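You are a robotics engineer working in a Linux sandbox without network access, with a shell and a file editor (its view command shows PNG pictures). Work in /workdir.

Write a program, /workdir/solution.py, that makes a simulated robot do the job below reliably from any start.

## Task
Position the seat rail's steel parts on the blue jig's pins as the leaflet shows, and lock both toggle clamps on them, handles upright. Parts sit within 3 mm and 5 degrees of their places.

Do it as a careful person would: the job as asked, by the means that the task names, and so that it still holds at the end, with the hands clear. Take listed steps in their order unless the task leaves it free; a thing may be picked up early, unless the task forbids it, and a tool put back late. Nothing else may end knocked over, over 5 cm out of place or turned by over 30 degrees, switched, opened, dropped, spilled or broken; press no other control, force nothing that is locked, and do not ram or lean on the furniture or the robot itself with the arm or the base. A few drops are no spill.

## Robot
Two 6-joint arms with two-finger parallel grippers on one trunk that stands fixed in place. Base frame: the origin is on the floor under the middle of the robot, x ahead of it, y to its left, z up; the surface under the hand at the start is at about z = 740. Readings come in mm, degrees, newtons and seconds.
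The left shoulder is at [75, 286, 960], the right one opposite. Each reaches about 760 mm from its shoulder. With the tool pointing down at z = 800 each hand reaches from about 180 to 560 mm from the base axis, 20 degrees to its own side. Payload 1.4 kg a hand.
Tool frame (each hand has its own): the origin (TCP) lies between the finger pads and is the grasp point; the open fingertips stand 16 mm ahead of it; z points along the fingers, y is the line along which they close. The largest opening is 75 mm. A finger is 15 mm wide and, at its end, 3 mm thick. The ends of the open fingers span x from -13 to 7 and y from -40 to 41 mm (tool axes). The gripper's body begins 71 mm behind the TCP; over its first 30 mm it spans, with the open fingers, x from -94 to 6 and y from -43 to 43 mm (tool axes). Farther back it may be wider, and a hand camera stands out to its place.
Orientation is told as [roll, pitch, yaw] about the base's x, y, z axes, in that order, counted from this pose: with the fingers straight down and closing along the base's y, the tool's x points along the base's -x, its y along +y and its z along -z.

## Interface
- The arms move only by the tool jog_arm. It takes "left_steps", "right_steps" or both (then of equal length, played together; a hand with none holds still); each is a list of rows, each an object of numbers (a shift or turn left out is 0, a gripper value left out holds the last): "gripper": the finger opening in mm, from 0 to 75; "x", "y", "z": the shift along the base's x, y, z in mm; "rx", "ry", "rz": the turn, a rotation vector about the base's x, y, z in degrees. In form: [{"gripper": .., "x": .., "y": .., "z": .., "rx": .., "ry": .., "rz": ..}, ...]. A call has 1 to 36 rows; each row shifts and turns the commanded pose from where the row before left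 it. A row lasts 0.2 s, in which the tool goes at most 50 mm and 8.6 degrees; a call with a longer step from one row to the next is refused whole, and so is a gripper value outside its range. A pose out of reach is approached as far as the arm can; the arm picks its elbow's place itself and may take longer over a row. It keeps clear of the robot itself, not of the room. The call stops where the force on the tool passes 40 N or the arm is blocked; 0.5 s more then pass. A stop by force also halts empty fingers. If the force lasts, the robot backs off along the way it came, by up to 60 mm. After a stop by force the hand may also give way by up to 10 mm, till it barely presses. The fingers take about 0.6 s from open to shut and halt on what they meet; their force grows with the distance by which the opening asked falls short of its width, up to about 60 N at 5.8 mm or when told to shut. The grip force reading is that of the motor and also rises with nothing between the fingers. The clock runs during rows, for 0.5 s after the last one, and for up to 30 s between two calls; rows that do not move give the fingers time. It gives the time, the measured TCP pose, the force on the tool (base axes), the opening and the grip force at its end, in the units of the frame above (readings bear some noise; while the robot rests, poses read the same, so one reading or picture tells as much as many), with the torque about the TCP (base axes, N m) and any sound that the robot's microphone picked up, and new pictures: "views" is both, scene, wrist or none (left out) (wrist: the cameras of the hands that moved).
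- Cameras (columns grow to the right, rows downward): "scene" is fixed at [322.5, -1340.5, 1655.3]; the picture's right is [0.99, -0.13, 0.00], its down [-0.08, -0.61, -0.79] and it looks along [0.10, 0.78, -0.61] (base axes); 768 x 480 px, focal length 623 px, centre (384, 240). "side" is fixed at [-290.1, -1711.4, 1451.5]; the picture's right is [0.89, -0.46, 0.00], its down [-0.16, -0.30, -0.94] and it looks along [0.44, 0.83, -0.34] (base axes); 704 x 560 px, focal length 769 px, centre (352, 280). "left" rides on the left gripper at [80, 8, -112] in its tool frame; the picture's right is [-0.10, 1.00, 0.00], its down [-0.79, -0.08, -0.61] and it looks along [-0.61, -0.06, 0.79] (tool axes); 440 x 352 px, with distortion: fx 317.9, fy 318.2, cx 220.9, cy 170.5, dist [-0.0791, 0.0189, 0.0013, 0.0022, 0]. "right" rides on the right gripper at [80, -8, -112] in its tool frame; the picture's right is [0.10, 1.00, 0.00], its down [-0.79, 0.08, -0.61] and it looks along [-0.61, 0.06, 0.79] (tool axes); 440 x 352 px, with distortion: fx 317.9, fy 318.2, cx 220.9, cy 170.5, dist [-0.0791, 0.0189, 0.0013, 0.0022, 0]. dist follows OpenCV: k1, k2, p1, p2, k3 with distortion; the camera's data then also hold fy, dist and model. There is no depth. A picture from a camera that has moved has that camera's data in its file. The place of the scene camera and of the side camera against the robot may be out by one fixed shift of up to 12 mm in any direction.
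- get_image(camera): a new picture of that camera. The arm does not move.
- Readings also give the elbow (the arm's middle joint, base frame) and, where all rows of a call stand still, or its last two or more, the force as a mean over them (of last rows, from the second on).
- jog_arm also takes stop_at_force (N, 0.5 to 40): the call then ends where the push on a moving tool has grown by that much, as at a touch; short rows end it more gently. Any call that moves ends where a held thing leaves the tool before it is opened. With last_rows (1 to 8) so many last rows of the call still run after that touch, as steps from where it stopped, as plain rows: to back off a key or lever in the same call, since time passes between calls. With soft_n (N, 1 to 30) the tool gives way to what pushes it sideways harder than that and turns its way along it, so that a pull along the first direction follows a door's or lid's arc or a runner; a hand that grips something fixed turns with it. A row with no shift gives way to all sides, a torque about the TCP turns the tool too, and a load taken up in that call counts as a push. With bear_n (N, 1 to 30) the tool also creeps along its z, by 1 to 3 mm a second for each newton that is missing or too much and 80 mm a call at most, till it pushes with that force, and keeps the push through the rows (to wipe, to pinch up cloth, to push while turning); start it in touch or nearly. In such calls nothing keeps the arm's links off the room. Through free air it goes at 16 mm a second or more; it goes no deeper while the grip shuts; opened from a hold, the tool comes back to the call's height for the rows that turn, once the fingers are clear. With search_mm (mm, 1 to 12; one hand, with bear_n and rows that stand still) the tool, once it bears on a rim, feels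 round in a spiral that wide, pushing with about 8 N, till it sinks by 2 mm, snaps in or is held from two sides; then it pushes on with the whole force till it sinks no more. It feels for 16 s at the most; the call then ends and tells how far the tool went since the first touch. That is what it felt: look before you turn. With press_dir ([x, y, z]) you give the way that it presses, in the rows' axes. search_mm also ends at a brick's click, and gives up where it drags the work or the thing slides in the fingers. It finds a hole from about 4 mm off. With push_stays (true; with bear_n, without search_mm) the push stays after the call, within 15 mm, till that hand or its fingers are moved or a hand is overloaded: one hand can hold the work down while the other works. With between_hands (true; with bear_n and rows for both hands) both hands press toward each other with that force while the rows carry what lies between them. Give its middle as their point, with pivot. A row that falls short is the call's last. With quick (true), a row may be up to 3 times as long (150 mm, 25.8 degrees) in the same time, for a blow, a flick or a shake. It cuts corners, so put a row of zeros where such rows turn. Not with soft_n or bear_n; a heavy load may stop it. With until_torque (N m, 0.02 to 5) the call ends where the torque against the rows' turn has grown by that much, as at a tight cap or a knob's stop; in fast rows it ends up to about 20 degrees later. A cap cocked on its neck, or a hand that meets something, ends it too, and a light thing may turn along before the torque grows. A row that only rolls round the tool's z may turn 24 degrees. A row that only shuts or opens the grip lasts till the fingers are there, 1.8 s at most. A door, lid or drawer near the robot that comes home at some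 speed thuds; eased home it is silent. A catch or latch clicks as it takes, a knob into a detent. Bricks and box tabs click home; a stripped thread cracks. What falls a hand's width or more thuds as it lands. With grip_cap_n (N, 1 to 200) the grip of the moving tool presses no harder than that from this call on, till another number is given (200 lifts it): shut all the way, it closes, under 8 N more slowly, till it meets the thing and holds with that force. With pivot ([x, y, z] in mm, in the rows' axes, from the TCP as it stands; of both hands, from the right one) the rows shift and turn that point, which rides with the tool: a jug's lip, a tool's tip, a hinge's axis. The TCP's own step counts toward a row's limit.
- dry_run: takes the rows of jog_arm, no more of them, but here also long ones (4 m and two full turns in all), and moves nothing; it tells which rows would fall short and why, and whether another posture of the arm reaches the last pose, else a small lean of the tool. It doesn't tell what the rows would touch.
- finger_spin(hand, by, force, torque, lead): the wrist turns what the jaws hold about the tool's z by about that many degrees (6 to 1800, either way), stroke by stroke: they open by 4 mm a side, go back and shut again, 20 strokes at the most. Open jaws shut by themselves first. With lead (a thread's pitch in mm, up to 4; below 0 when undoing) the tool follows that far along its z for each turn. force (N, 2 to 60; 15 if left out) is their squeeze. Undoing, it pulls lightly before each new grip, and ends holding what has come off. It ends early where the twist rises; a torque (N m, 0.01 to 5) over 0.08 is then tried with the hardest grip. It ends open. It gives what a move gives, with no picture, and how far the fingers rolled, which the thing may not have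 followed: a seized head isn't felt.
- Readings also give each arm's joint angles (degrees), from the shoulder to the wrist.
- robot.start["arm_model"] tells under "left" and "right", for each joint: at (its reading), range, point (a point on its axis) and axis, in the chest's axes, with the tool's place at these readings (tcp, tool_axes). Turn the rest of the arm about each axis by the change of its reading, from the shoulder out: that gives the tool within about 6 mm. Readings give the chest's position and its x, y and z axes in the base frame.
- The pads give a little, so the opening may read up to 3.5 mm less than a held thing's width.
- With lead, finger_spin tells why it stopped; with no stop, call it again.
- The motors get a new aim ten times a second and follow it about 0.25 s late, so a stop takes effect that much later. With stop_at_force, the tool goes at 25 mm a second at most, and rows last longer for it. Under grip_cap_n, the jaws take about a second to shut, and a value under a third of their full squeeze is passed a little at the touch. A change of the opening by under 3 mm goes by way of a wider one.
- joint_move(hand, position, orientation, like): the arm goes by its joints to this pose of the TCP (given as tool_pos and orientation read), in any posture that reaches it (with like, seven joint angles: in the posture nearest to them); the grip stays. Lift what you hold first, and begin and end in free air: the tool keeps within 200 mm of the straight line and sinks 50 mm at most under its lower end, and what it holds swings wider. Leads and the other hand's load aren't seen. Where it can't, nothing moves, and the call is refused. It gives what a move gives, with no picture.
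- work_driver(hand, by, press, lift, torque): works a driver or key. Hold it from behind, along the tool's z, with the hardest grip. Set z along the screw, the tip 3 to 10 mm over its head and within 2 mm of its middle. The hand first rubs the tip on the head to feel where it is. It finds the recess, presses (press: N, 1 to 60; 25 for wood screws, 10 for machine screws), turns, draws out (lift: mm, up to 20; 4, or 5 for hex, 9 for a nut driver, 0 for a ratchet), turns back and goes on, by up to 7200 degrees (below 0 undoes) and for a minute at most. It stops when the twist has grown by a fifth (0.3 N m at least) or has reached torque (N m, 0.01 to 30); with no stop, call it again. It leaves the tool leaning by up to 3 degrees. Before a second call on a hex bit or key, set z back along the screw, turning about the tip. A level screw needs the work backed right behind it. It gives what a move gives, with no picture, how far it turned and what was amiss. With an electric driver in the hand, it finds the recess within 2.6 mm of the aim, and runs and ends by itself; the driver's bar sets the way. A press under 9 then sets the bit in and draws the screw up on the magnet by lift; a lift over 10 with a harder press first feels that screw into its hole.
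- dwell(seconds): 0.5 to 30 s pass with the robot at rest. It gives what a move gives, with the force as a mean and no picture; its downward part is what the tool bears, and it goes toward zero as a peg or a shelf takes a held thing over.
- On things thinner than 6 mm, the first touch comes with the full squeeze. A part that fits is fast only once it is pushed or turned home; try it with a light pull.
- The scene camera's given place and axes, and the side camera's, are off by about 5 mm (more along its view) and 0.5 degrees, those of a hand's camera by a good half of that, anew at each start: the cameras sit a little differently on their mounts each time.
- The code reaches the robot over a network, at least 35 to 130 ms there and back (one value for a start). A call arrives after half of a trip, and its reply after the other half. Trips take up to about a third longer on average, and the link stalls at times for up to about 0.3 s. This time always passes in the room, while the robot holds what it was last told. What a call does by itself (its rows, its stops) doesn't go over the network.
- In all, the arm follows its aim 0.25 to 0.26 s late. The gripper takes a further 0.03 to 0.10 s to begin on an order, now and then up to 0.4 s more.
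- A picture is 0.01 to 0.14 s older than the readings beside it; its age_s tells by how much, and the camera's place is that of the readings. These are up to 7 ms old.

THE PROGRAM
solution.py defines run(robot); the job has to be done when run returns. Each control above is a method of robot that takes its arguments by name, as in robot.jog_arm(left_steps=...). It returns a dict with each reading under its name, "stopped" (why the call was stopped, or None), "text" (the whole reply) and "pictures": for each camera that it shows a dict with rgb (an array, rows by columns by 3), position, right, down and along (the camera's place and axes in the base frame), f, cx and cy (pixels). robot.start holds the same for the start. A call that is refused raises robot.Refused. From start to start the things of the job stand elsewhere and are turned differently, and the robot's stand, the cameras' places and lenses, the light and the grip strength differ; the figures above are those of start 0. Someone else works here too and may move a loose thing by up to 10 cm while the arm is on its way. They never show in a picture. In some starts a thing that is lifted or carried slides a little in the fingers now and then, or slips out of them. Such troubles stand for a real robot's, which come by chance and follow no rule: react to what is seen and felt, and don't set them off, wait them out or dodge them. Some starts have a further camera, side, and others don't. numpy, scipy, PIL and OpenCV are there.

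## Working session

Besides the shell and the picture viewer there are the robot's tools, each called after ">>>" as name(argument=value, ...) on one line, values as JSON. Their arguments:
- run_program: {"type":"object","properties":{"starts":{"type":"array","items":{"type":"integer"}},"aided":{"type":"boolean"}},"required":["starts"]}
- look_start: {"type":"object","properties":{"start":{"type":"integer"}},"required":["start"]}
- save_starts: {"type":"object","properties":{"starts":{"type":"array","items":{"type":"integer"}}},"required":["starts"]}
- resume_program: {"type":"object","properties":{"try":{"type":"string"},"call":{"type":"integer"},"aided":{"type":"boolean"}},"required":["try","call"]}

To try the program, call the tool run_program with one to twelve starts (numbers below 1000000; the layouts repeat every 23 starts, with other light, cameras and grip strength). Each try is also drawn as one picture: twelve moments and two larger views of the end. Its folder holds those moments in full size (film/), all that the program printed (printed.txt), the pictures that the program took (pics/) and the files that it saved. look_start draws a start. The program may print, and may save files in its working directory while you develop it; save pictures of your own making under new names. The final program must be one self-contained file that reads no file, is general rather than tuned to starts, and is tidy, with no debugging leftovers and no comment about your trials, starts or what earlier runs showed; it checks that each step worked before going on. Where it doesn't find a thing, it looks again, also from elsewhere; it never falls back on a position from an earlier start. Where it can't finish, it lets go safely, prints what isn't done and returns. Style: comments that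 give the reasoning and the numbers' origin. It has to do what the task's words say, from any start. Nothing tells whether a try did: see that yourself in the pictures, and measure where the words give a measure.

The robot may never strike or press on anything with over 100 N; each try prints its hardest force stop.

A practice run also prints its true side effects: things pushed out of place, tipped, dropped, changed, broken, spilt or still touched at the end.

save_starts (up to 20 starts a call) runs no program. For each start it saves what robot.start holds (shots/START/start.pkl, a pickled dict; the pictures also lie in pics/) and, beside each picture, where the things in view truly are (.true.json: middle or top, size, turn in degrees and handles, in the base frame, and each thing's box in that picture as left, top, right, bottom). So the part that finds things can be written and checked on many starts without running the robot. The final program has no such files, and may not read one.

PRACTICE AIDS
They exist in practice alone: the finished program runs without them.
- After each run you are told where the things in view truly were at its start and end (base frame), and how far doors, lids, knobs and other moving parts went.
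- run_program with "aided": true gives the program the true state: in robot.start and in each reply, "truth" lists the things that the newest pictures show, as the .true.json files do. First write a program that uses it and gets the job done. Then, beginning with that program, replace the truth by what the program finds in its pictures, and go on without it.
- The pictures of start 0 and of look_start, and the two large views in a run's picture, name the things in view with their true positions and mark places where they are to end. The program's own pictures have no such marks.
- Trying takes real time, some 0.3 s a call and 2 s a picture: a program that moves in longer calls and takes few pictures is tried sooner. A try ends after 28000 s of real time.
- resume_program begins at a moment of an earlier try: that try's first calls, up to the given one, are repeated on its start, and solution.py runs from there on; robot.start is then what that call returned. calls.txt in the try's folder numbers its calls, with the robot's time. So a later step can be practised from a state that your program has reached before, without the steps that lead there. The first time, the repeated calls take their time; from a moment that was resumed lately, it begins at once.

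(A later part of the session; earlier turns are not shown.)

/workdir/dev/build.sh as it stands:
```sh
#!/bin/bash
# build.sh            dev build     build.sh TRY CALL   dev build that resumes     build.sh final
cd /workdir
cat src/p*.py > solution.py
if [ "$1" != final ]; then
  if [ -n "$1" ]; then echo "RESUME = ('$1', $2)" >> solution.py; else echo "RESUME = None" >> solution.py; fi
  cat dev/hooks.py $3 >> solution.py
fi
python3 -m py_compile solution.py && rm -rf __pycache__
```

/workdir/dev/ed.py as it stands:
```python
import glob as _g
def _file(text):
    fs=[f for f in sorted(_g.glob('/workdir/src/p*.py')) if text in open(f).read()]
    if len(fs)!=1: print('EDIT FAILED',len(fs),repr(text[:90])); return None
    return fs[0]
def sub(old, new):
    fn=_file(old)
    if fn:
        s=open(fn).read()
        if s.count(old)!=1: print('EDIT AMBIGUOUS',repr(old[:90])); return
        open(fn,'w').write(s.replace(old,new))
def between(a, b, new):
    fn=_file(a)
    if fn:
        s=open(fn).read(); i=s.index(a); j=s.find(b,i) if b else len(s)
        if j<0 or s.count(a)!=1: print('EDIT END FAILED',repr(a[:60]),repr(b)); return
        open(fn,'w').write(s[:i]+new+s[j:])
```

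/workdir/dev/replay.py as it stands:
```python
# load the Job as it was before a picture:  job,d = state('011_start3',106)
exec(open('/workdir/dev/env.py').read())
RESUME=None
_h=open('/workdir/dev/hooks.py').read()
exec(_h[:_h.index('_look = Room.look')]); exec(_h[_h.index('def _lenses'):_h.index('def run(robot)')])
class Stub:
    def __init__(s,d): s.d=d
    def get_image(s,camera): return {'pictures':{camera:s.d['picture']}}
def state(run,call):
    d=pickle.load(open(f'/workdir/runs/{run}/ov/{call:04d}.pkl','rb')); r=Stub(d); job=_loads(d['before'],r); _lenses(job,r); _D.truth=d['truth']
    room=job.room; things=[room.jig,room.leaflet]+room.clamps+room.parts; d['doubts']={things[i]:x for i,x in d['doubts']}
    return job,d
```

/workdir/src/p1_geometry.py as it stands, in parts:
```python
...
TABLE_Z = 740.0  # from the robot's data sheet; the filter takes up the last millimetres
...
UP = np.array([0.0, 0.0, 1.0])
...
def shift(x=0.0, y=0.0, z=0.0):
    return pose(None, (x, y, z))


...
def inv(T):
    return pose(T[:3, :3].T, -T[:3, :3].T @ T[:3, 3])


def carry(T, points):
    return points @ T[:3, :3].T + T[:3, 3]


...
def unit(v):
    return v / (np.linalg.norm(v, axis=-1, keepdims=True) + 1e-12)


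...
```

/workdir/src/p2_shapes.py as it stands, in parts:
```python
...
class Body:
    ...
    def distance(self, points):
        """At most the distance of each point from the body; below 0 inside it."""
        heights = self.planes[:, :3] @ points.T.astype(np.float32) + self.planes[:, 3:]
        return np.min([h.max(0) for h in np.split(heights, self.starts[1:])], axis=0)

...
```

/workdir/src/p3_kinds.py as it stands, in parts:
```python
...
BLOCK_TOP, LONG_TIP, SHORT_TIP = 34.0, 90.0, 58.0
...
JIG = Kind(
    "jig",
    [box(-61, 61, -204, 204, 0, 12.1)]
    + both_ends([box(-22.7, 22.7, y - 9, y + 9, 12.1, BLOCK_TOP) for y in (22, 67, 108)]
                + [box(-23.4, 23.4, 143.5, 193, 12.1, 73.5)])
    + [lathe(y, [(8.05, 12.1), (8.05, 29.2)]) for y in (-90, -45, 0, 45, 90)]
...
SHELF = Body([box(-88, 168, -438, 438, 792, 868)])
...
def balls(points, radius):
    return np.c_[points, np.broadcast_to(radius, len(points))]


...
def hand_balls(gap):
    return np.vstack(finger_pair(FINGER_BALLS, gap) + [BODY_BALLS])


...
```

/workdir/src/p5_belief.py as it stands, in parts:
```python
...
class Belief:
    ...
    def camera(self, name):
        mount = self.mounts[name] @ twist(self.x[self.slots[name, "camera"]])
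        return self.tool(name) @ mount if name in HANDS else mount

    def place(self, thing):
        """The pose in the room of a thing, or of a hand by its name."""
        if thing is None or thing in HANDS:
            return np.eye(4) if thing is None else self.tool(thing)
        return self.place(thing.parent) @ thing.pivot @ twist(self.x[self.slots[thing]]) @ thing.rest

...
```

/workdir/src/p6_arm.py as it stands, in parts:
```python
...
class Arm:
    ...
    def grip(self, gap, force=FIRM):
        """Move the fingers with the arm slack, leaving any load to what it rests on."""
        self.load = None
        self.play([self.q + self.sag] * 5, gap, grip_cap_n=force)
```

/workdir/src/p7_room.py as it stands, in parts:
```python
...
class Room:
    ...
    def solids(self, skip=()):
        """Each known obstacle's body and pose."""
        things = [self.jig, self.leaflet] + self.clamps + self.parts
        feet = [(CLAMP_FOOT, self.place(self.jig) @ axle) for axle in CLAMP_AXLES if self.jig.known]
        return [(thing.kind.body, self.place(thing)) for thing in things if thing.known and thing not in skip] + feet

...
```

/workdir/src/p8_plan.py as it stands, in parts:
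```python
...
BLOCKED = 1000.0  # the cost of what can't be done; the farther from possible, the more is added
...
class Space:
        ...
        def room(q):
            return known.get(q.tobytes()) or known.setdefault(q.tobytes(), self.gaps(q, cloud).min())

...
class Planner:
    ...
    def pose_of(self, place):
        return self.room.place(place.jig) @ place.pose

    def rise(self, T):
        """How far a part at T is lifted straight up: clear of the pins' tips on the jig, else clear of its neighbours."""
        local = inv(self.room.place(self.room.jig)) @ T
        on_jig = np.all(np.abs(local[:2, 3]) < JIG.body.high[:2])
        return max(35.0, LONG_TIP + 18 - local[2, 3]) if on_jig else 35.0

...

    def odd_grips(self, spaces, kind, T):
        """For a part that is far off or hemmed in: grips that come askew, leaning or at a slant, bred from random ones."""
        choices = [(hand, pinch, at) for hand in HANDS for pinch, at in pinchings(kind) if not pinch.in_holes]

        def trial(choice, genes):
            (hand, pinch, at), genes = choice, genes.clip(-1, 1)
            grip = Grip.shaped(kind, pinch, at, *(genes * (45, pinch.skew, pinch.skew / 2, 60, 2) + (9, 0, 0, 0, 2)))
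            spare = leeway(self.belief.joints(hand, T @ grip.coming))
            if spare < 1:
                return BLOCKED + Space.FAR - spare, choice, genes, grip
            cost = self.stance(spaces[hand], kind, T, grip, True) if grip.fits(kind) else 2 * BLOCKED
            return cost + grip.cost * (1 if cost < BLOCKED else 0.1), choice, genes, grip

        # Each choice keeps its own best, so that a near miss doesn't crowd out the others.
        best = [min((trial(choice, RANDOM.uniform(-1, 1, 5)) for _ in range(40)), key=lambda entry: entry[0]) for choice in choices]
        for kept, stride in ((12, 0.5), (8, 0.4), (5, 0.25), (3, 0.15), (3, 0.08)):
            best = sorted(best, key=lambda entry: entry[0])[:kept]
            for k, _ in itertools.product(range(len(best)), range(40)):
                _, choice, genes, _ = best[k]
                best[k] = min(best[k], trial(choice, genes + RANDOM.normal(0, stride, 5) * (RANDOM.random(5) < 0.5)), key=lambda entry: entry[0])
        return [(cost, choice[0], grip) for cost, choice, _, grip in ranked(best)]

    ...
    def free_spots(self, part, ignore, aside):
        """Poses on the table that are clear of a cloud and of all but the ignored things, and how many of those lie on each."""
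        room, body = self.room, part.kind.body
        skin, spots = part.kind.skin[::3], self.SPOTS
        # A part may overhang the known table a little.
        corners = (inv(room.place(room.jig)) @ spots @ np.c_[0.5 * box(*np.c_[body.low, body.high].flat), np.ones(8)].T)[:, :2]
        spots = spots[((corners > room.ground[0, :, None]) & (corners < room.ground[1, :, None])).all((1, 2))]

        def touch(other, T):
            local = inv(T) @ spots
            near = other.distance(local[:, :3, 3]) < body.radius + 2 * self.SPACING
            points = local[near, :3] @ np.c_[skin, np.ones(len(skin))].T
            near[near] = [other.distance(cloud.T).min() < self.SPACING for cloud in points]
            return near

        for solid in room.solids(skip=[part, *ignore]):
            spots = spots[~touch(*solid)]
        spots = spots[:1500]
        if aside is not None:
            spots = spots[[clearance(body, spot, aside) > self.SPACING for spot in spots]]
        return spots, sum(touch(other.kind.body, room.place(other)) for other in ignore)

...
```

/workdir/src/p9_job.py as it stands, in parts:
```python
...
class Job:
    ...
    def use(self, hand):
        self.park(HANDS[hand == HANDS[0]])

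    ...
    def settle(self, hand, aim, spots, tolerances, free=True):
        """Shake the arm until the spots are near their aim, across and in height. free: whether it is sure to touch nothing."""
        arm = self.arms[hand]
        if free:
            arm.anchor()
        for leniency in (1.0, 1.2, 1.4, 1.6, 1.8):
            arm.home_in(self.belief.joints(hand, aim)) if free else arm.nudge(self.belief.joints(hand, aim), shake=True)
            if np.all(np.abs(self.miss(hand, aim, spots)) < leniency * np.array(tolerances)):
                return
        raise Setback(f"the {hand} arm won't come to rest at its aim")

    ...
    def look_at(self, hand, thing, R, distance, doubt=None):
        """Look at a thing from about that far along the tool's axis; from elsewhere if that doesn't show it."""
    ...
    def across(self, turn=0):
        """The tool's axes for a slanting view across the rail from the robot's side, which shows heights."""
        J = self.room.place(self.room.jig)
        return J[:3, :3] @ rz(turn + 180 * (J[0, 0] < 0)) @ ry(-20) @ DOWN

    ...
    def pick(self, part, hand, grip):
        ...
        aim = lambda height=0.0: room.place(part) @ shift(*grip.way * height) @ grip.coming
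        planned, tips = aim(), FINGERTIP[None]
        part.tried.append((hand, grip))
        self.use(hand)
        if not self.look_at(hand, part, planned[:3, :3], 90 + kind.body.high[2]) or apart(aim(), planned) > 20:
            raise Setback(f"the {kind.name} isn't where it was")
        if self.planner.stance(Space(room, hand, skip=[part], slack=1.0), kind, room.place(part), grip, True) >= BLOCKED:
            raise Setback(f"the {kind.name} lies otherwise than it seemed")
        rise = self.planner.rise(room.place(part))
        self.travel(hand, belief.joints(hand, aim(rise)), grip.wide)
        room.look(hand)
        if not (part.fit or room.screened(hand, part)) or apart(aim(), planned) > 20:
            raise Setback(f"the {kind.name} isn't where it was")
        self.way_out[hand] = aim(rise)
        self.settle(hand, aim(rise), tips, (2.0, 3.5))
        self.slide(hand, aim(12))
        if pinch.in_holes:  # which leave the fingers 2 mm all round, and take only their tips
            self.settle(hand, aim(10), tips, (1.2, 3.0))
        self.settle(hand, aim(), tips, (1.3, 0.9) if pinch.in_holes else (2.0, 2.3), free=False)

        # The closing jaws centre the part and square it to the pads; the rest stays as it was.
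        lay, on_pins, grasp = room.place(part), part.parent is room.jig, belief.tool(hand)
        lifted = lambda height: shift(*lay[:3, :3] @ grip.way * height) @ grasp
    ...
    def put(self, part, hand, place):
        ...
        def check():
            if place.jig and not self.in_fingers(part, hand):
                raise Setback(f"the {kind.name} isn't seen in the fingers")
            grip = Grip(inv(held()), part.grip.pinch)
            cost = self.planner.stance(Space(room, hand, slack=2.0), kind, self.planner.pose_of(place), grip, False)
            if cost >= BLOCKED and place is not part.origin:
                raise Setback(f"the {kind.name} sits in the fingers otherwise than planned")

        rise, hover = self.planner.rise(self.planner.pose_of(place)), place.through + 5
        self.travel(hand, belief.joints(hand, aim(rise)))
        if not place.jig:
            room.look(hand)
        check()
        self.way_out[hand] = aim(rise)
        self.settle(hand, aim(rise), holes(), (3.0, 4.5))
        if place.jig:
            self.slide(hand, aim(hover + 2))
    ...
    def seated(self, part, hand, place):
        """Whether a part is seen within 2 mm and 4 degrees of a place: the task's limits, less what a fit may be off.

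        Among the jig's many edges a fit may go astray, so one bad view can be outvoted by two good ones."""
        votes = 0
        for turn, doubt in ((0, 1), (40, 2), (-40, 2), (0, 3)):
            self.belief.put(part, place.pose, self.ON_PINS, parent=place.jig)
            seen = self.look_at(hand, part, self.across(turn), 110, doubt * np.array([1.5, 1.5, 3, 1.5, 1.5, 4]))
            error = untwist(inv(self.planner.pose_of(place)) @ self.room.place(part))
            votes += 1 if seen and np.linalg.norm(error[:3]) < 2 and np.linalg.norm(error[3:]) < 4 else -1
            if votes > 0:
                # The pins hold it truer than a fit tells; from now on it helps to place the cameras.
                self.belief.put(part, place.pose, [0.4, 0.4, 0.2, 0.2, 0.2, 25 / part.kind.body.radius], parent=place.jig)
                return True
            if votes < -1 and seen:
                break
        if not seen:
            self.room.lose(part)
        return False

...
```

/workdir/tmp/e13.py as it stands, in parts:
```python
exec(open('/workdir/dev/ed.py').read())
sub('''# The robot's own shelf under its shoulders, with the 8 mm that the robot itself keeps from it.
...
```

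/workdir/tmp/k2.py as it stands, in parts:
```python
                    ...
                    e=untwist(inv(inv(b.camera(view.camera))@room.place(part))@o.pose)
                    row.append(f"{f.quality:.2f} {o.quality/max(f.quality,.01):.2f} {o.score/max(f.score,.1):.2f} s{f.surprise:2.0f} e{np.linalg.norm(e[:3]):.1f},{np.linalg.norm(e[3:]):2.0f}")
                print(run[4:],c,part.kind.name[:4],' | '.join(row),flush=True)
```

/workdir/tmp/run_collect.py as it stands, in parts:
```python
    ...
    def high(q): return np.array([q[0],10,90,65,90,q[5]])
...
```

```bash
cd /workdir && sed -i "s/part=(\[room.jig.*/part=next(iter(d['doubts']))/" tmp/k2.py; (OMP_NUM_THREADS=1 python3 tmp/k2.py 035_start44 035_start10 035_start19 035_start26 > tmp/o1.txt 2>&1 &); OMP_NUM_THREADS=1 python3 tmp/k2.py 035_start31 035_start40 035_start42 > tmp/o2.txt 2>&1; sleep 45; cat tmp/o1.txt tmp/o2.txt | sort -k3,3 -s | cut -c1-200
```

```text
start44 389 belt 0.63 0.94 0.96 s 2 e2.1, 2 | 0.50 1.29 1.71 s 1 e2.1, 3 | 0.54 1.02 1.71 s 1 e6.3, 4 | 0.63 1.00 0.82 s 0 e2.9, 4 | 0.61 0.90 0.93 s11 e0.3, 4
start10 360 belt 0.74 1.05 0.98 s 2 e2.1, 1 | 0.74 1.02 1.39 s10 e1.7, 2 | 0.61 1.29 2.78 s 2 e6.7, 4 | 0.68 1.14 1.68 s 0 e2.7, 1 | 0.72 0.94 1.02 s12 e1.4, 4
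start19 404 belt 0.78 1.04 1.01 s 1 e1.0, 2 | 0.75 1.09 1.41 s10 e2.1, 2 | 0.62 1.07 2.58 s 1 e7.5, 2 | 0.71 1.15 1.22 s 2 e1.4, 3 | 0.77 1.03 0.97 s14 e1.0, 6
start26 318 belt 0.64 0.97 0.96 s 2 e0.9, 3 | 0.66 1.04 1.39 s 7 e1.6, 2 | 0.55 1.21 2.27 s 0 e4.2, 2 | 0.66 1.01 1.31 s 0 e3.3, 2 | 0.61 1.13 1.19 s12 e2.0, 6
start31 391 belt 0.68 1.09 1.18 s 2 e1.5, 4 | 0.67 1.09 1.45 s 9 e3.5, 4 | 0.56 1.24 1.97 s 0 e6.0, 4 | 0.64 1.11 1.12 s 1 e1.2, 3 | 0.68 1.02 0.94 s16 e2.6, 7
start40 369 belt 0.72 1.02 1.01 s 2 e2.4, 2 | 0.70 1.04 1.39 s 8 e1.5, 0 | 0.57 1.20 2.38 s 3 e5.0, 1 | 0.64 1.11 1.33 s 1 e3.8, 1 | 0.71 0.96 1.01 s16 e1.3, 5
start42 389 belt 0.55 1.10 1.12 s 1 e1.5, 3 | 0.62 1.03 1.67 s 8 e4.2, 3 | 0.53 1.22 3.11 s 5 e7.4, 3 | 0.56 1.14 1.45 s 1 e2.8, 2 | 0.55 1.14 0.94 s 9 e3.8, 7
start44 123 bulk 0.58 1.02 1.38 s 1 e3.6, 3 | 0.52 1.01 2.38 s 3 e3.6, 3 | 0.64 0.89 1.90 s 6 e7.4, 3 | 0.53 0.91 0.69 s 3 e0.1, 1 | 0.50 1.16 1.15 s 3 e1.1, 6
start44 153 bulk 0.58 1.15 1.34 s 0 e2.5, 4 | 0.44 1.55 1.99 s 0 e1.1, 0 | 0.64 1.07 0.89 s 3 e1.2, 1 | 0.66 1.02 0.84 s 1 e0.2, 1 | 0.47 1.24 0.98 s 5 e0.6, 6
start10 90 bulk 0.70 1.06 1.26 s 0 e1.4, 2 | 0.68 1.16 1.61 s 1 e1.6, 2 | 0.78 1.01 1.04 s 6 e1.7, 2 | 0.60 1.21 0.92 s 0 e1.8, 3 | 0.59 0.93 1.14 s 2 e2.1, 5
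start10 116 bulk 0.71 1.00 1.00 s 0 e0.8, 1 | 0.78 0.87 1.22 s 1 e0.9, 2 | 0.75 1.05 1.06 s 5 e1.6, 0 | 0.80 0.96 0.96 s 0 e2.1, 1 | 0.60 1.13 0.97 s 9 e0.7, 5
start19 140 bulk 0.56 0.83 1.38 s 0 e0.8, 2 | 0.51 0.98 2.27 s 5 e3.8, 4 | 0.65 0.99 1.01 s 5 e1.9, 1 | 0.43 1.38 1.46 s12 e3.2, 2 | 0.59 1.05 1.10 s15 e2.9, 8
start19 194 bulk 0.72 0.98 1.21 s 0 e2.3, 4 | 0.72 1.03 1.44 s 1 e1.1, 2 | 0.74 0.99 1.37 s 4 e5.5, 1 | 0.79 0.97 1.06 s 0 e1.1, 0 | 0.69 1.06 1.06 s10 e0.2, 6
start26 91 bulk 0.60 1.02 1.00 s 1 e0.7, 1 | 0.62 1.12 2.04 s 0 e1.0, 0 | 0.65 1.09 0.95 s 3 e1.0, 0 | 0.61 1.07 1.20 s 1 e0.5, 1 | 0.59 1.04 1.02 s13 e0.7, 5
start26 117 bulk 0.58 1.02 1.03 s 1 e0.5, 1 | 0.62 1.24 1.67 s 1 e1.4, 1 | 0.73 0.77 1.18 s 4 e5.3, 4 | 0.55 1.08 1.17 s 1 e1.6, 1 | 0.56 1.06 1.08 s10 e0.6, 6
start31 118 bulk 0.54 0.89 0.90 s 0 e1.0, 3 | 0.42 1.30 1.40 s 1 e1.2, 3 | 0.62 1.07 1.06 s 4 e0.9, 1 | 0.60 0.92 0.88 s 1 e2.7, 3 | 0.53 1.02 1.03 s13 e0.8, 6
start31 173 bulk 0.72 1.01 1.01 s 1 e0.4, 1 | 0.82 0.93 1.14 s 3 e2.8, 1 | 0.81 0.94 1.19 s 4 e1.4, 1 | 0.67 1.15 1.26 s 1 e1.7, 1 | 0.71 0.97 1.20 s11 e2.7, 7
start40 137 bulk 0.71 1.02 1.10 s 1 e2.0, 4 | 0.68 0.96 1.93 s 2 e1.2, 2 | 0.76 0.98 1.20 s 3 e1.2, 1 | 0.77 1.00 1.07 s 0 e0.8, 1 | 0.68 0.95 1.28 s12 e1.8, 7
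start40 169 bulk 0.59 0.97 1.15 s 1 e4.6, 3 | 0.52 1.21 1.29 s 2 e1.5, 0 | 0.59 0.74 1.07 s 3 e3.7, 5 | 0.50 0.75 0.94 s 1 e1.1, 5 | 0.58 0.99 1.02 s 7 e3.2, 7
start42 101 bulk 0.48 1.03 1.02 s 1 e0.6, 1 | 0.53 0.58 1.25 s 4 e6.9, 9 | 0.64 0.90 0.61 s 8 e2.2, 1 | 0.53 0.83 0.94 s 5 e1.1, 1 | 0.46 1.18 1.42 s 7 e1.9, 6
start42 152 bulk 0.54 1.12 0.95 s 0 e1.6, 1 | 0.64 0.96 0.75 s 3 e1.1, 0 | 0.68 1.09 0.68 s 3 e1.1, 0 | 0.53 1.11 1.19 s 0 e0.4, 1 | 0.55 1.03 0.86 s13 e1.3, 5
start44 93 chan 0.70 1.00 1.00 s 1 e0.3, 0 | 0.69 0.96 0.96 s28 e2.7, 1 | 0.47 1.50 1.55 s79 e6.2, 0 | 0.52 1.26 1.25 s64 e1.7, 4 | 0.70 1.00 1.00 s16 e0.3, 6
start10 63 chan 0.71 0.97 0.98 s 2 e0.5, 0 | 0.67 1.07 1.06 s29 e3.2, 0 | 0.59 1.21 1.24 s89 e6.2, 0 | 0.53 1.21 1.21 s65 e1.9, 4 | 0.70 0.98 0.99 s18 e0.5, 6
start19 111 chan 0.71 1.00 1.00 s 1 e0.4, 0 | 0.65 1.01 1.00 s38 e3.0, 0 | 0.59 1.08 1.15 s91 e5.1, 1 | 0.52 1.28 1.33 s52 e2.1, 5 | 0.68 0.90 0.89 s16 e3.2, 6
start26 63 chan 0.66 0.99 0.99 s 1 e0.4, 0 | 0.66 0.98 0.97 s30 e3.3, 0 | 0.56 1.13 1.17 s84 e5.9, 1 | 0.60 1.08 1.09 s89 e2.4, 5 | 0.66 0.96 0.95 s16 e0.2, 6
start31 89 chan 0.70 1.00 1.00 s 1 e0.3, 0 | 0.68 0.99 0.99 s27 e2.8, 1 | 0.37 1.87 1.98 s73 e6.1, 0 | 0.47 1.44 1.45 s48 e1.9, 4 | 0.70 0.98 0.98 s17 e0.2, 6
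start40 111 chan 0.70 1.00 1.00 s 1 e0.5, 0 | 0.69 0.93 0.92 s25 e2.5, 1 | 0.64 1.01 1.01 s94 e5.4, 1 | 0.62 1.04 1.04 s95 e1.5, 4 | 0.66 1.02 1.02 s16 e0.6, 6
start42 69 chan 0.69 1.00 1.00 s 0 e0.2, 0 | 0.68 1.01 1.02 s26 e2.9, 0 | 0.36 1.84 2.05 s49 e5.6, 1 | 0.35 1.97 2.16 s16 e2.0, 5 | 0.68 1.01 1.01 s17 e0.2, 6
start44 180 nut 0.67 1.08 1.40 s 0 e1.5, 3 | 0.33 2.14 3.40 s 0 e4.1, 2 | 0.41 1.73 3.30 s 1 e6.1, 3 | 0.55 1.22 1.75 s 1 e2.8, 2 | 0.59 1.23 1.15 s 0 e1.8, 7
start44 233 nut 0.71 1.09 1.13 s 0 e1.8, 2 | 0.41 1.91 2.58 s 0 e4.2, 2 | 0.53 1.47 2.26 s 1 e6.7, 2 | 0.42 1.86 2.07 s 0 e2.7, 1 | 0.67 1.18 1.20 s 0 e1.9, 6
start10 166 nut 0.80 1.07 1.09 s 0 e0.9, 3 | 0.59 1.43 2.19 s 3 e3.5, 3 | 0.60 1.44 2.23 s 1 e6.1, 3 | 0.82 1.03 1.49 s11 e2.3, 2 | 0.78 1.10 1.10 s 0 e0.9, 4
start10 221 nut 0.71 1.11 1.14 s 0 e1.4, 3 | 0.42 1.86 2.42 s 0 e3.6, 3 | 0.51 1.55 2.25 s 0 e6.1, 3 | 0.61 1.24 1.85 s 5 e1.9, 4 | 0.63 1.21 1.24 s 0 e1.2, 7
start19 222 nut 0.79 1.07 1.24 s 0 e0.9, 2 | 0.60 1.40 2.55 s 6 e3.3, 2 | 0.52 1.61 2.70 s 1 e5.8, 2 | 0.66 1.26 1.62 s 6 e2.2, 2 | 0.78 1.08 1.13 s 1 e0.8, 4
start19 250 nut 0.80 1.05 1.08 s 1 e0.9, 2 | 0.60 1.37 2.53 s 5 e3.0, 2 | 0.53 1.54 2.75 s 1 e5.7, 2 | 0.64 1.22 1.61 s 2 e2.5, 4 | 0.75 1.11 1.11 s 0 e0.8, 5
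start26 147 nut 0.67 1.16 1.19 s 0 e2.7, 3 | 0.55 1.39 2.35 s 2 e4.8, 3 | 0.48 1.54 2.11 s 1 e6.8, 3 | 0.59 1.16 1.57 s 1 e2.3, 3 | 0.61 1.24 1.34 s 0 e2.5, 7
start26 180 nut 0.72 1.09 1.11 s 0 e1.8, 2 | 0.43 1.82 2.56 s 0 e4.2, 2 | 0.50 1.59 2.60 s 1 e6.8, 3 | 0.66 1.19 1.68 s 6 e3.3, 2 | 0.66 1.19 1.22 s 0 e1.8, 6
start31 208 nut 0.72 1.09 1.15 s 0 e1.6, 3 | 0.56 1.41 2.08 s 1 e3.8, 3 | 0.53 1.50 2.23 s 1 e6.4, 3 | 0.62 1.30 1.80 s 4 e2.5, 4 | 0.64 1.20 1.22 s 0 e1.3, 6
start31 235 nut 0.74 1.08 1.15 s 1 e2.3, 2 | 0.53 1.51 2.22 s 2 e4.6, 2 | 0.50 1.57 2.54 s 1 e7.1, 2 | 0.59 1.29 1.73 s 1 e3.1, 3 | 0.67 1.20 1.18 s 1 e2.4, 6
start40 199 nut 0.75 1.07 1.28 s 0 e1.1, 2 | 0.44 1.80 2.84 s 0 e3.5, 2 | 0.52 1.50 2.24 s 1 e5.9, 2 | 0.76 1.05 1.73 s11 e2.2, 1 | 0.67 1.22 1.25 s 0 e1.0, 6
start40 232 nut 0.76 1.06 1.08 s 0 e1.0, 2 | 0.51 1.56 2.58 s 1 e3.5, 2 | 0.54 1.47 2.21 s 0 e6.1, 2 | 0.57 1.23 1.98 s 0 e2.6, 2 | 0.70 1.16 1.16 s 0 e1.1, 5
start42 181 nut 0.71 1.14 1.27 s 0 e2.2, 2 | 0.49 1.62 2.70 s 1 e4.2, 2 | 0.48 1.70 3.02 s 2 e7.0, 2 | 0.53 1.42 2.15 s 2 e3.8, 3 | 0.67 1.22 1.24 s 1 e2.4, 6
start42 211 nut 0.70 1.11 1.31 s 0 e2.6, 2 | 0.37 2.16 3.18 s 0 e4.5, 3 | 0.48 1.63 3.03 s 1 e7.2, 2 | 0.65 1.20 1.76 s 7 e3.5, 2 | 0.64 1.23 1.27 s 0 e2.6, 6
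start44 265 pane 0.64 1.00 0.99 s 2 e1.0, 0 | 0.63 0.78 0.79 s31 e8.2, 6 | 0.50 0.94 1.32 s75 e13.0, 5 | 0.43 1.37 1.68 s 1 e5.7, 5 | 0.64 1.00 1.00 s17 e1.0, 6
start10 252 pane 0.70 1.00 0.99 s 2 e0.9, 0 | 0.69 1.01 1.02 s28 e3.7, 0 | 0.67 0.81 1.02 s85 e12.6, 4 | 0.49 1.42 1.44 s31 e2.7, 5 | 0.70 1.00 1.00 s18 e0.9, 6
start19 281 pane 0.76 1.00 0.99 s 3 e0.8, 1 | 0.76 1.00 1.00 s27 e3.6, 1 | 0.40 0.99 1.30 s65 e11.7, 6 | 0.54 1.40 1.40 s38 e2.6, 4 | 0.76 1.00 1.00 s18 e0.8, 6
start26 214 pane 0.66 1.00 1.00 s 6 e1.1, 1 | 0.65 0.78 0.80 s33 e8.9, 6 | 0.50 1.01 1.30 s85 e10.5, 7 | 0.46 1.45 1.78 s43 e2.9, 4 | 0.66 0.99 0.99 s20 e1.1, 6
start31 300 pane 0.65 0.99 0.99 s 2 e0.9, 0 | 0.64 1.01 1.02 s29 e3.8, 0 | 0.67 0.78 1.07 s85 e12.4, 5 | 0.39 1.30 1.31 s15 e8.2, 8 | 0.65 1.00 0.98 s17 e1.3, 6
start40 261 pane 0.70 1.00 1.00 s 3 e0.9, 0 | 0.70 0.74 0.75 s27 e6.5, 3 | 0.39 1.33 1.90 s74 e11.9, 6 | 0.48 1.47 1.77 s 4 e2.6, 5 | 0.70 1.00 1.00 s18 e1.0, 6
start42 243 pane 0.63 0.99 0.99 s 7 e1.3, 1 | 0.63 0.79 0.82 s35 e9.9, 5 | 0.42 1.13 1.74 s57 e9.8, 7 | 0.36 1.48 1.83 s 3 e7.1, 5 | 0.63 1.00 1.00 s21 e1.3, 6
start44 298 seat 0.61 1.21 1.00 s 2 e2.7, 4 | 0.58 1.18 1.11 s 5 e4.0, 1 | 0.52 1.11 1.82 s 0 e4.2, 4 | 0.61 1.15 1.32 s 1 e2.8, 7 | 0.60 1.00 0.95 s16 e2.6, 7
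start44 327 seat 0.59 1.17 1.21 s 2 e4.6, 4 | 0.56 1.23 1.42 s 5 e6.8, 3 | 0.50 1.28 3.26 s 0 e8.7, 2 | 0.62 1.10 1.15 s16 e5.3, 3 | 0.54 1.28 1.32 s 9 e4.5, 5
start44 329 seat 0.57 1.13 1.15 s 4 e4.5, 4 | 0.55 1.16 1.52 s 4 e7.1, 4 | 0.51 1.12 1.88 s 0 e3.7, 3 | 0.46 1.40 1.56 s10 e5.7, 1 | 0.52 1.25 1.28 s12 e4.4, 7
start44 361 seat 0.65 1.04 1.07 s 5 e1.7, 4 | 0.59 1.15 1.60 s 4 e4.3, 4 | 0.49 1.38 3.48 s 0 e7.3, 4 | 0.54 1.25 1.39 s13 e3.0, 2 | 0.60 1.13 1.13 s10 e1.4, 6
start10 280 seat 0.71 1.03 1.07 s 6 e2.3, 4 | 0.63 1.17 1.22 s10 e5.3, 3 | 0.57 1.29 3.22 s 6 e8.1, 3 | 0.70 1.04 1.09 s17 e3.9, 3 | 0.66 1.12 1.15 s14 e2.9, 6
start10 334 seat 0.66 1.08 0.98 s 2 e2.0, 3 | 0.62 1.19 1.41 s 8 e4.0, 5 | 0.56 1.25 2.35 s 1 e4.4, 5 | 0.67 1.16 0.88 s 2 e2.5, 8 | 0.70 1.08 0.88 s22 e2.5, 7
start19 330 seat 0.71 1.01 1.03 s 2 e1.9, 2 | 0.70 1.03 1.12 s 9 e7.2, 4 | 0.58 1.23 3.09 s 1 e6.7, 0 | 0.70 1.05 1.30 s19 e3.3, 2 | 0.60 1.21 1.24 s 9 e4.1, 6
start19 379 seat 0.73 1.02 1.06 s 4 e1.5, 2 | 0.70 1.24 1.43 s 5 e4.1, 1 | 0.59 1.16 3.75 s 1 e5.1, 3 | 0.65 1.22 1.11 s 2 e2.6, 8 | 0.73 1.15 1.12 s18 e1.5, 7
start26 242 seat 0.64 1.06 1.08 s 7 e3.0, 4 | 0.61 1.09 1.13 s 8 e4.7, 4 | 0.51 1.32 3.21 s 4 e7.1, 2 | 0.63 1.08 1.15 s21 e4.2, 2 | 0.57 1.16 1.17 s 9 e1.4, 6
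start26 291 seat 0.60 1.20 1.20 s 1 e1.3, 3 | 0.56 1.23 1.39 s 2 e3.5, 2 | 0.52 1.19 2.45 s 0 e6.2, 3 | 0.63 1.08 1.24 s 1 e3.6, 7 | 0.60 1.08 1.10 s16 e3.5,11
start31 331 seat 0.62 1.17 1.18 s 4 e3.4, 3 | 0.58 1.24 1.29 s 7 e6.3, 3 | 0.46 1.48 3.74 s 1 e8.8, 1 | 0.66 1.09 1.21 s17 e5.1, 2 | 0.60 1.20 1.21 s12 e3.4, 6
start31 359 seat 0.67 1.10 1.09 s 4 e2.4, 3 | 0.56 1.32 1.37 s 5 e3.0, 4 | 0.47 1.51 3.67 s 3 e6.2, 2 | 0.62 1.16 1.12 s 2 e2.4, 7 | 0.66 1.07 1.08 s15 e1.2, 6
start40 287 seat 0.65 1.15 1.16 s 1 e1.2, 3 | 0.62 1.11 1.21 s 3 e4.3, 5 | 0.57 1.40 2.56 s 1 e5.9, 1 | 0.69 0.98 1.06 s 1 e7.4, 6 | 0.64 1.20 1.12 s16 e1.5, 7
start40 339 seat 0.64 1.12 1.15 s 2 e2.7, 4 | 0.65 1.08 1.17 s 6 e5.4, 4 | 0.52 1.38 3.47 s 1 e7.4, 2 | 0.68 1.06 1.09 s16 e3.9, 2 | 0.59 1.20 1.23 s 9 e4.0, 6
start40 341 seat 0.67 1.06 1.07 s 7 e3.6, 1 | 0.52 1.36 1.62 s 5 e6.1, 2 | 0.46 1.53 3.56 s 3 e9.0, 2 | 0.62 1.12 1.15 s10 e4.3, 4 | 0.64 1.11 1.13 s 9 e3.4, 6
start40 343 seat 0.69 0.98 1.01 s 1 e1.1, 0 | 0.70 1.05 1.05 s12 e2.7, 2 | 0.48 1.57 2.70 s 8 e5.6, 2 | 0.39 1.88 1.93 s 4 e1.8, 5 | 0.71 1.04 0.98 s16 e0.9, 7
start42 293 seat 0.65 1.04 1.06 s 5 e3.2, 3 | 0.56 1.22 1.27 s 9 e7.1, 3 | 0.48 1.39 3.55 s 5 e8.2, 3 | 0.63 1.08 1.12 s15 e4.7, 2 | 0.63 1.08 1.12 s15 e4.6, 5
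start42 364 seat 0.61 1.12 1.05 s 5 e1.0, 2 | 0.52 1.30 1.60 s 1 e5.7, 2 | 0.51 1.33 2.53 s 0 e7.0, 2 | 0.63 1.05 1.05 s 1 e3.4, 7 | 0.62 1.08 1.04 s16 e4.3, 7
```

```bash
cd /workdir && python3 - <<'E'
s=open('tmp/k2.py').read()
s=s.replace('''row.append(f"{f.quality:.2f} {o.quality/max(f.quality,.01):.2f} {o.score/max(f.score,.1):.2f} s{f.surprise:2.0f} e{np.linalg.norm(e[:3]):.1f},{np.linalg.norm(e[3:]):2.0f}")''',
'''N=inv(b.camera(view.camera))@room.place(part); use=o if (o.good and not (f.good and (o.score<1.1*f.score+2 or o.quality<1.08*f.quality))) else f
                    P=carry(N,part.kind.skin); ac=lambda F: np.linalg.norm(np.cross(carry(F.pose,part.kind.skin)-P,unit(P)),axis=1).mean()
                    row.append(f"{'O' if use is o else 'n'}{'' if use.good else '!'} {ac(use):.1f} ({ac(o):.1f})")
                    if not any(off): row.append(str(e.round(1)))''')
open('tmp/k3.py','w').write(s)
E
(OMP_NUM_THREADS=1 python3 tmp/k3.py 035_start44 035_start10 035_start19 035_start26 > tmp/o1.txt 2>&1 &); OMP_NUM_THREADS=1 python3 tmp/k3.py 035_start31 035_start40 035_start42 > tmp/o2.txt 2>&1; sleep 45; cat tmp/o1.txt tmp/o2.txt | sort -k3,3 -s | cut -c6-200
```

```text
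44 389 belt n 0.2 (1.2) | [-0.1  1.   1.8  0.9  1.4 -0.8] | O 2.5 (2.5) | n 0.5 (5.2) | n 0.3 (1.9) | n 1.3 (1.1)
10 360 belt n 0.3 (0.4) | [-1.1 -0.1 -1.8  0.9 -0.9  0.1] | n 1.5 (2.0) | O 4.6 (4.6) | O 2.8 (2.8) | n 1.4 (1.2)
19 404 belt n 0.4 (0.5) | [ 0.4  0.2 -0.8 -0.5  1.6  0.3] | O 2.2 (2.2) | n 0.5 (5.8) | O 0.8 (0.8) | n 1.5 (1.6)
26 318 belt n 0.1 (0.7) | [-0.2  0.6 -0.7  0.8 -2.3 -1. ] | n 1.3 (2.0) | O 3.9 (3.9) | n 0.2 (2.9) | O 1.7 (1.7)
31 391 belt O 0.8 (0.8) | [ 1.2  0.4  0.7  0.3 -3.6 -0.1] | O 2.5 (2.5) | O 4.5 (4.5) | n 0.5 (0.7) | n 1.6 (1.9)
40 369 belt n 0.5 (0.4) | [ 1.3  0.  -2.  -0.8  1.4 -0.4] | n 1.3 (1.4) | O 3.5 (3.5) | O 0.9 (0.9) | n 1.6 (1.5)
42 389 belt n 0.4 (0.9) | [-1.5  0.1  0.2 -0.3  2.8 -1.6] | n 1.4 (3.0) | O 5.0 (5.0) | O 2.8 (2.8) | n 1.2 (1.9)
44 123 bulk n 0.4 (1.9) | [-3.3  0.6  1.3  0.8 -3.2  0.3] | n 0.8 (2.5) | n 1.3 (2.4) | n 0.8 (0.2) | n 0.9 (1.7)
44 153 bulk O 1.5 (1.5) | [ 2.4  0.2  0.5  0.6  4.3 -0.4] | O 1.0 (1.0) | n 0.9 (1.1) | n 0.2 (0.2) | n 1.0 (1.7)
10 90 bulk n 0.1 (0.4) | [-0.7  0.   1.2  0.5  1.4  0.5] | O 1.2 (1.2) | n 1.3 (1.6) | n 0.2 (1.5) | n 0.7 (1.4)
10 116 bulk n 0.1 (0.2) | [ 0.6  0.2  0.5  0.4 -0.4  0.3] | n 0.5 (0.9) | n 1.1 (1.3) | n 0.1 (0.2) | n 1.3 (1.4)
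19 140 bulk n 0.3 (0.8) | [-0.8 -0.2 -0.1 -0.  -1.9 -0.3] | n 1.1 (1.0) | n 1.1 (1.8) | O 2.4 (2.4) | n 1.7 (2.3)
19 194 bulk n 0.1 (1.4) | [ 2.2  0.2  0.5  0.2  3.9 -0.1] | n 0.5 (1.0) | n 1.0 (4.2) | n 0.1 (0.1) | n 1.5 (1.7)
26 91 bulk n 0.2 (0.5) | [-0.1  0.  -0.7  0.9 -0.9  0.6] | O 1.0 (1.0) | n 0.8 (0.9) | n 0.5 (0.4) | n 1.6 (1.7)
26 117 bulk n 0.3 (0.2) | [-0.5  0.1  0.2  0.2  1.1  0.4] | O 1.3 (1.3) | n 0.9 (2.0) | n 0.3 (1.0) | n 1.4 (1.7)
31 118 bulk n 0.3 (0.8) | [ 0.4  0.3  0.9  1.2 -1.  -2.9] | O 1.5 (1.5) | n 1.0 (1.0) | n 0.4 (0.6) | n 1.7 (2.0)
31 173 bulk n 0.4 (0.5) | [ 0.2  0.4  0.1 -0.2  1.2  0.2] | n 0.9 (2.4) | n 1.0 (1.3) | O 1.3 (1.3) | n 1.5 (2.1)
40 137 bulk n 0.4 (1.7) | [ 2.   0.3 -0.2  0.9  3.7 -0.6] | n 0.5 (1.2) | n 0.9 (1.0) | n 0.3 (0.3) | n 1.6 (2.7)
40 169 bulk n 0.4 (2.0) | [-4.   1.   2.  -0.3 -3.3  0.5] | O 1.3 (1.3) | n 0.8 (2.7) | n 0.4 (1.9) | n 1.2 (2.3)
42 101 bulk n 0.5 (0.6) | [-0.6 -0.1 -0.2  1.2 -0.2  0.7] | n 1.1 (6.5) | n 1.5 (2.1) | n 1.2 (1.0) | O 2.0 (2.0)
42 152 bulk n 0.1 (1.5) | [-0.6  0.3  1.4  0.8  0.8 -0.1] | n 0.8 (1.0) | n 0.8 (0.9) | O 0.3 (0.3) | n 1.6 (1.6)
44 93 chan n 0.3 (0.3) | [-0.2 -0.2  0.2  0.1 -0.2 -0. ] | n 2.3 (2.2) | O 4.5 (4.5) | O 2.0 (2.0) | n 5.8 (5.8)
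10 63 chan n 0.5 (0.5) | [-0.4  0.3  0.2 -0.1 -0.2  0. ] | n 2.4 (2.6) | O 4.7 (4.7) | O 2.2 (2.2) | n 6.0 (6.0)
19 111 chan n 0.4 (0.4) | [ 0.4 -0.   0.1  0.   0.2  0. ] | n 1.8 (2.3) | O 4.2 (4.2) | O 2.0 (2.0) | n 5.8 (6.1)
26 63 chan n 0.3 (0.3) | [ 0.  -0.2  0.4 -0.  -0.   0. ] | n 2.4 (2.3) | O 4.1 (4.1) | O 2.1 (2.1) | n 5.8 (5.8)
31 89 chan n 0.3 (0.3) | [-0.  -0.2  0.2 -0.1 -0.2 -0. ] | n 2.2 (2.1) | O 4.4 (4.4) | O 2.0 (2.0) | n 5.9 (5.8)
40 111 chan n 0.3 (0.3) | [-0.5 -0.2 -0.2  0.  -0.3 -0.1] | n 2.3 (2.1) | O 4.1 (4.1) | O 1.9 (1.9) | n 5.9 (5.9)
42 69 chan n 0.2 (0.2) | [ 0.2 -0.1  0.   0.   0.1  0. ] | n 2.1 (2.2) | O 4.1 (4.1) | O 1.9 (1.9) | n 5.8 (5.8)
44 180 nut O 0.3 (0.3) | [-0.4 -0.9  1.1  1.8 -0.7 -1.9] | O 1.9 (1.9) | O 3.9 (3.9) | O 1.1 (1.1) | n 0.2 (0.9)
44 233 nut n 0.1 (0.3) | [ 1.   0.1  1.5 -0.1  1.9 -1. ] | O 2.2 (2.2) | O 4.2 (4.2) | O 2.0 (2.0) | n 0.1 (0.8)
10 166 nut n 0.2 (0.3) | [0.5 0.1 0.8 0.1 2.1 2. ] | O 2.1 (2.1) | O 4.1 (4.1) | n 1.6 (1.9) | n 0.1 (0.5)
10 221 nut n 0.3 (0.5) | [ 0.1  0.9  1.  -1.7  0.7 -2.2] | O 2.1 (2.1) | O 4.2 (4.2) | O 1.9 (1.9) | O 0.9 (0.9)
19 222 nut n 0.2 (0.3) | [0.6 0.2 0.6 0.  1.5 1.4] | O 1.9 (1.9) | O 3.9 (3.9) | O 1.7 (1.7) | n 0.2 (0.6)
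19 250 nut n 0.3 (0.4) | [ 0.1 -0.6  0.6  1.4 -1.   0.7] | O 2.0 (2.0) | O 4.0 (4.0) | O 1.2 (1.2) | n 0.2 (0.6)
26 147 nut n 0.1 (0.3) | [-0.9  1.4  2.1 -2.3 -1.3 -1.2] | O 2.0 (2.0) | O 4.0 (4.0) | O 1.2 (1.2) | O 0.9 (0.9)
26 180 nut n 0.2 (0.4) | [ 0.5 -0.7  1.6  1.8  1.2 -0.8] | O 2.3 (2.3) | O 4.3 (4.3) | O 2.0 (2.0) | O 0.8 (0.8)
31 208 nut n 0.2 (0.4) | [ 0.5  0.9  1.2 -2.1  1.2 -2.4] | O 2.0 (2.0) | O 4.0 (4.0) | O 1.8 (1.8) | O 0.8 (0.8)
31 235 nut n 0.4 (0.5) | [-0.4 -1.4  1.8  1.8 -1.  -0.6] | O 2.2 (2.2) | O 4.2 (4.2) | O 1.3 (1.3) | n 0.4 (0.8)
40 199 nut n 0.2 (0.3) | [ 0.6  0.2  0.8 -0.1  2.1 -0.4] | O 2.0 (2.0) | O 4.0 (4.0) | n 1.6 (1.8) | O 0.8 (0.8)
40 232 nut n 0.1 (0.2) | [-0.5  0.   0.9  0.2 -2.1  0. ] | O 2.2 (2.2) | O 4.2 (4.2) | O 1.2 (1.2) | n 0.1 (0.7)
42 181 nut O 0.3 (0.3) | [-0.7 -1.2  1.6  1.7 -1.4 -0.5] | O 2.0 (2.0) | O 4.0 (4.0) | O 1.3 (1.3) | O 0.7 (0.7)
42 211 nut O 0.3 (0.3) | [ 0.8 -1.2  2.1  1.8  1.4 -0.4] | O 2.3 (2.3) | O 4.2 (4.2) | O 1.9 (1.9) | O 0.8 (0.8)
44 265 pane n 0.3 (0.3) | [-0.7 -0.1  0.7  0.1 -0.2  0.1] | n 2.1 (4.1) | O 6.4 (6.4) | O 2.4 (2.4) | n 5.7 (5.7)
10 252 pane n 0.3 (0.3) | [ 0.7 -0.   0.6 -0.1  0.3 -0. ] | n 2.1 (2.1) | O 6.3 (6.3) | O 1.8 (1.8) | n 5.9 (5.9)
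19 281 pane n 0.4 (0.4) | [ 0.7  0.   0.4 -0.2  0.5  0.2] | n 1.9 (2.0) | n! 3.5 (6.8) | O 1.6 (1.6) | n 5.8 (5.8)
26 214 pane n 0.5 (0.5) | [ 0.8  0.4  0.7 -0.3  0.7  0.3] | n 2.1 (4.5) | O 6.4 (6.4) | O 1.7 (1.7) | n 5.8 (5.8)
31 300 pane n 0.3 (0.3) | [-0.7 -0.   0.6 -0.  -0.2 -0.1] | n 2.1 (2.0) | O 6.3 (6.3) | O 3.7 (3.7) | n 5.8 (5.7)
40 261 pane n 0.4 (0.4) | [-0.7  0.1  0.5  0.1 -0.4  0.1] | n 1.9 (3.0) | O 6.3 (6.3) | O 1.8 (1.8) | n 5.8 (5.8)
42 243 pane n 0.6 (0.6) | [-1.  -0.3  0.8  0.3 -0.7  0.3] | n 2.0 (4.3) | O 6.1 (6.1) | O 3.0 (3.0) | n 5.7 (5.7)
44 298 seat n 0.7 (0.8) | [ 2.6  0.  -0.9  0.4 -4.2 -0.1] | n 1.1 (3.6) | O 3.2 (3.2) | O 1.6 (1.6) | n 1.9 (2.1)
44 327 seat O 0.9 (0.9) | [ 2.4 -0.6  3.8 -1.7  2.9  1.5] | O 2.4 (2.4) | O 5.2 (5.2) | O 2.7 (2.7) | O 2.0 (2.0)
44 329 seat O 1.1 (1.1) | [ 1.9  1.4  3.8 -0.6  4.1  0.2] | O 2.5 (2.5) | O 3.2 (3.2) | O 2.6 (2.6) | O 2.1 (2.1)
44 361 seat n 0.9 (0.8) | [ 0.7  0.1  1.6 -1.   3.3  0.8] | O 2.0 (2.0) | O 4.0 (4.0) | O 2.4 (2.4) | O 1.8 (1.8)
10 280 seat n 0.9 (0.8) | [ 1.  -0.1  2.1 -0.9  3.3  0.8] | O 2.3 (2.3) | O 4.2 (4.2) | n 1.9 (2.6) | O 1.9 (1.9)
10 334 seat n 0.6 (0.8) | [ 1.9  0.3 -0.6 -0.  -3.  -0.9] | O 3.4 (3.4) | O 3.5 (3.5) | n 0.7 (1.7) | n 2.1 (2.4)
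19 330 seat n 0.5 (1.0) | [ 0.1 -0.   1.9 -0.8  1.7  0.7] | n 1.2 (2.4) | O 3.6 (3.6) | n 2.1 (2.8) | O 2.1 (2.1)
19 379 seat n 0.5 (0.8) | [ 0.1 -0.3  1.5 -1.  -1.9 -0.4] | O 3.4 (3.4) | O 3.5 (3.5) | n 0.6 (1.7) | n 2.0 (2.4)
26 242 seat n 1.1 (0.9) | [ 1.2 -0.3  2.7 -1.2  3.3  1.3] | n 1.2 (2.4) | O 5.1 (5.1) | n 2.1 (2.4) | O 2.1 (2.1)
26 291 seat O 0.7 (0.7) | [ 1.  -0.   0.8 -0.1 -3.3 -0.3] | O 3.1 (3.1) | O 5.3 (5.3) | O 1.6 (1.6) | n 2.0 (3.0)
31 331 seat O 0.8 (0.8) | [ 1.8  0.1  2.9 -0.5  2.8  0.6] | O 2.3 (2.3) | O 5.1 (5.1) | O 2.4 (2.4) | O 2.0 (2.0)
31 359 seat n 0.7 (0.7) | [ 2.2  0.2 -0.9  0.5 -3.2  0.4] | O 2.3 (2.3) | O 4.8 (4.8) | n 0.5 (1.5) | n 1.7 (2.0)
40 287 seat O 0.8 (0.8) | [ 1.  -0.2  0.7 -0.2 -2.6 -0.3] | O 3.6 (3.6) | O 5.4 (5.4) | n 0.4 (2.0) | n 1.9 (2.4)
40 339 seat O 0.9 (0.9) | [ 1.2 -0.4  2.4 -1.6  3.8  1.2] | O 2.1 (2.1) | O 5.0 (5.0) | n 1.8 (2.1) | O 2.2 (2.2)
40 341 seat n 0.4 (0.6) | [ 2.1  1.4  2.6 -0.7  1.3  0.3] | O 2.2 (2.2) | O 4.2 (4.2) | O 2.5 (2.5) | n 1.5 (2.1)
40 343 seat n 0.5 (0.5) | [ 0.8 -0.6  0.4 -0.1 -0.1  0.1] | n 1.4 (1.3) | O 3.3 (3.3) | O 1.9 (1.9) | n 2.0 (2.4)
42 293 seat n 0.9 (0.7) | [ 1.8 -0.   2.7 -1.   2.4  1.1] | O 2.4 (2.4) | O 4.1 (4.1) | n 1.8 (2.3) | n 2.0 (2.0)
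42 364 seat n 1.0 (0.6) | [ 0.8 -0.1  0.6 -0.2 -2.3 -0.1] | O 2.8 (2.8) | O 4.7 (4.7) | n 0.3 (1.5) | n 2.0 (2.2)
```

```bash
cd /workdir && cat > tmp/e14.py <<'E'
exec(open('/workdir/dev/ed.py').read())
between('''        """Whether a part is seen within 2 mm and 4 degrees''','''            if votes > 0:''','''        """Whether a part is seen at a place. Across the line of sight a fit is good to 1 mm, and a part that
        is 3 mm too high or 5 degrees askew shows some 2 mm off; along that line a fit tells little.

        Among the jig's many edges a fit may go astray, so one bad view can be outvoted by two good ones."""
        votes = 0
        for turn, doubt in ((0, 1), (40, 2), (-40, 2), (0, 3)):
            self.belief.put(part, place.pose, self.ON_PINS, parent=place.jig)
            seen = self.look_at(hand, part, self.across(turn), 110, doubt * np.array([1.5, 1.5, 3, 1.5, 1.5, 4]))
            wanted, found = (carry(inv(self.belief.camera(hand)) @ T, part.kind.skin) for T in (self.planner.pose_of(place), self.room.place(part)))
            votes += 1 if seen and np.linalg.norm(np.cross(found, unit(wanted)), axis=1).mean() < 1.6 else -1
''')
between('''    def rise(self, T):''','''    def odd_grips''','''    def rise(self, kind, T):
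        """How far a part at T is lifted straight up: clear of the pins' tips on the jig, else clear of its
        neighbours, as far as the robot's shelf over it allows."""
        local, points = inv(self.room.place(self.room.jig)) @ T, carry(T, kind.skin)
        if np.all(np.abs(local[:2, 3]) < JIG.body.high[:2]):
            return max(35.0, LONG_TIP + 18 - local[2, 3])
        under = SHELF.distance(points * (1, 1, 0) + SHELF.middle * UP) < 8
        return (SHELF.low[2] - 5 - points[under, 2]).clip(15, 35).min(initial=35.0)

    def stance(self, space, kind, T, grip, taking):
        """The cost of taking or leaving a part at T with a grip, with the way out from there."""
        tool, way, rise = (*((grip.coming, grip.way) if taking else (grip.pose, UP)), self.rise(kind, T))
        frames = [T @ shift(*way * height) for height in np.linspace(0, rise, int(rise / 17) + 1)]
        cost = space.cost([frame @ tool for frame in frames], hand_balls(grip.wide if taking else grip.free))
        if cost < BLOCKED and way[2] < 0.99:  # at a slant, the part itself may meet something
            cost = max(cost, space.cost([frame @ tool for frame in frames[1:]], balls(carry(inv(tool), kind.skin), 0)))
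        return cost

''')
sub("rise = self.planner.rise(room.place(part))","rise = self.planner.rise(kind, room.place(part))")
sub("self.planner.rise(self.planner.pose_of(place))","self.planner.rise(kind, self.planner.pose_of(place))")
sub("for leniency in (1.0, 1.2, 1.4, 1.6, 1.8):","for leniency in (1.0, 1.2, 1.4, 1.6, 1.8, 1.8, 1.8):")
sub("self.settle(hand, aim(rise), tips, (2.0, 3.5))","self.settle(hand, aim(rise), tips, (2.0, 4.5))")
sub('''        for solid in room.solids(skip=[part, *ignore]):
            spots = spots[~touch(*solid)]
''','''        for solid in room.solids(skip=[part, *ignore]) + [(SHELF, shift(z=TABLE_Z - SHELF.middle[2]))]:  # nor under the shelf
            spots = spots[~touch(*solid)]
''')
E
python3 tmp/e14.py; OMP_NUM_THREADS=1 python3 tmp/plan.py 22 17 & OMP_NUM_THREADS=1 python3 tmp/plan.py 18 0 ; wait; dev/build.sh
```

```text
18 22s chR3p-0 buR4p30 buL13p40> buR3p20 nuR10p30 nuR10p30 paR2p17 seR4p30 seL10p40> seR2p20 beR4p20 L R
0 48s seL9p10> chL13p10> chR3p-10 buR3p20 buR3p20 nuR9p10 nuR10p10 paR1p12 seR1p10 seR24p-17s35,-22,13>(16s) seR2p30 beR2p10 R R
22 73s chL18p-13s0,0,6>(15s) chL5p10 buR22p-10> buR11p40 buL25p-28s-40,20,25>(18s) buR3p20 nuR11p10 nuL25p-10> nuL9p10 paR21p-10W> paR6p-0 seR1p10 seL2p30 beR2p-0 R R
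17 27s chL8p-0> chR1p-0 buR3p20 buL4p30 nuR9p10 nuR9p10 paR7p-0 seR1p10 seL9p20> seR1p10 beR2p20 R R
```

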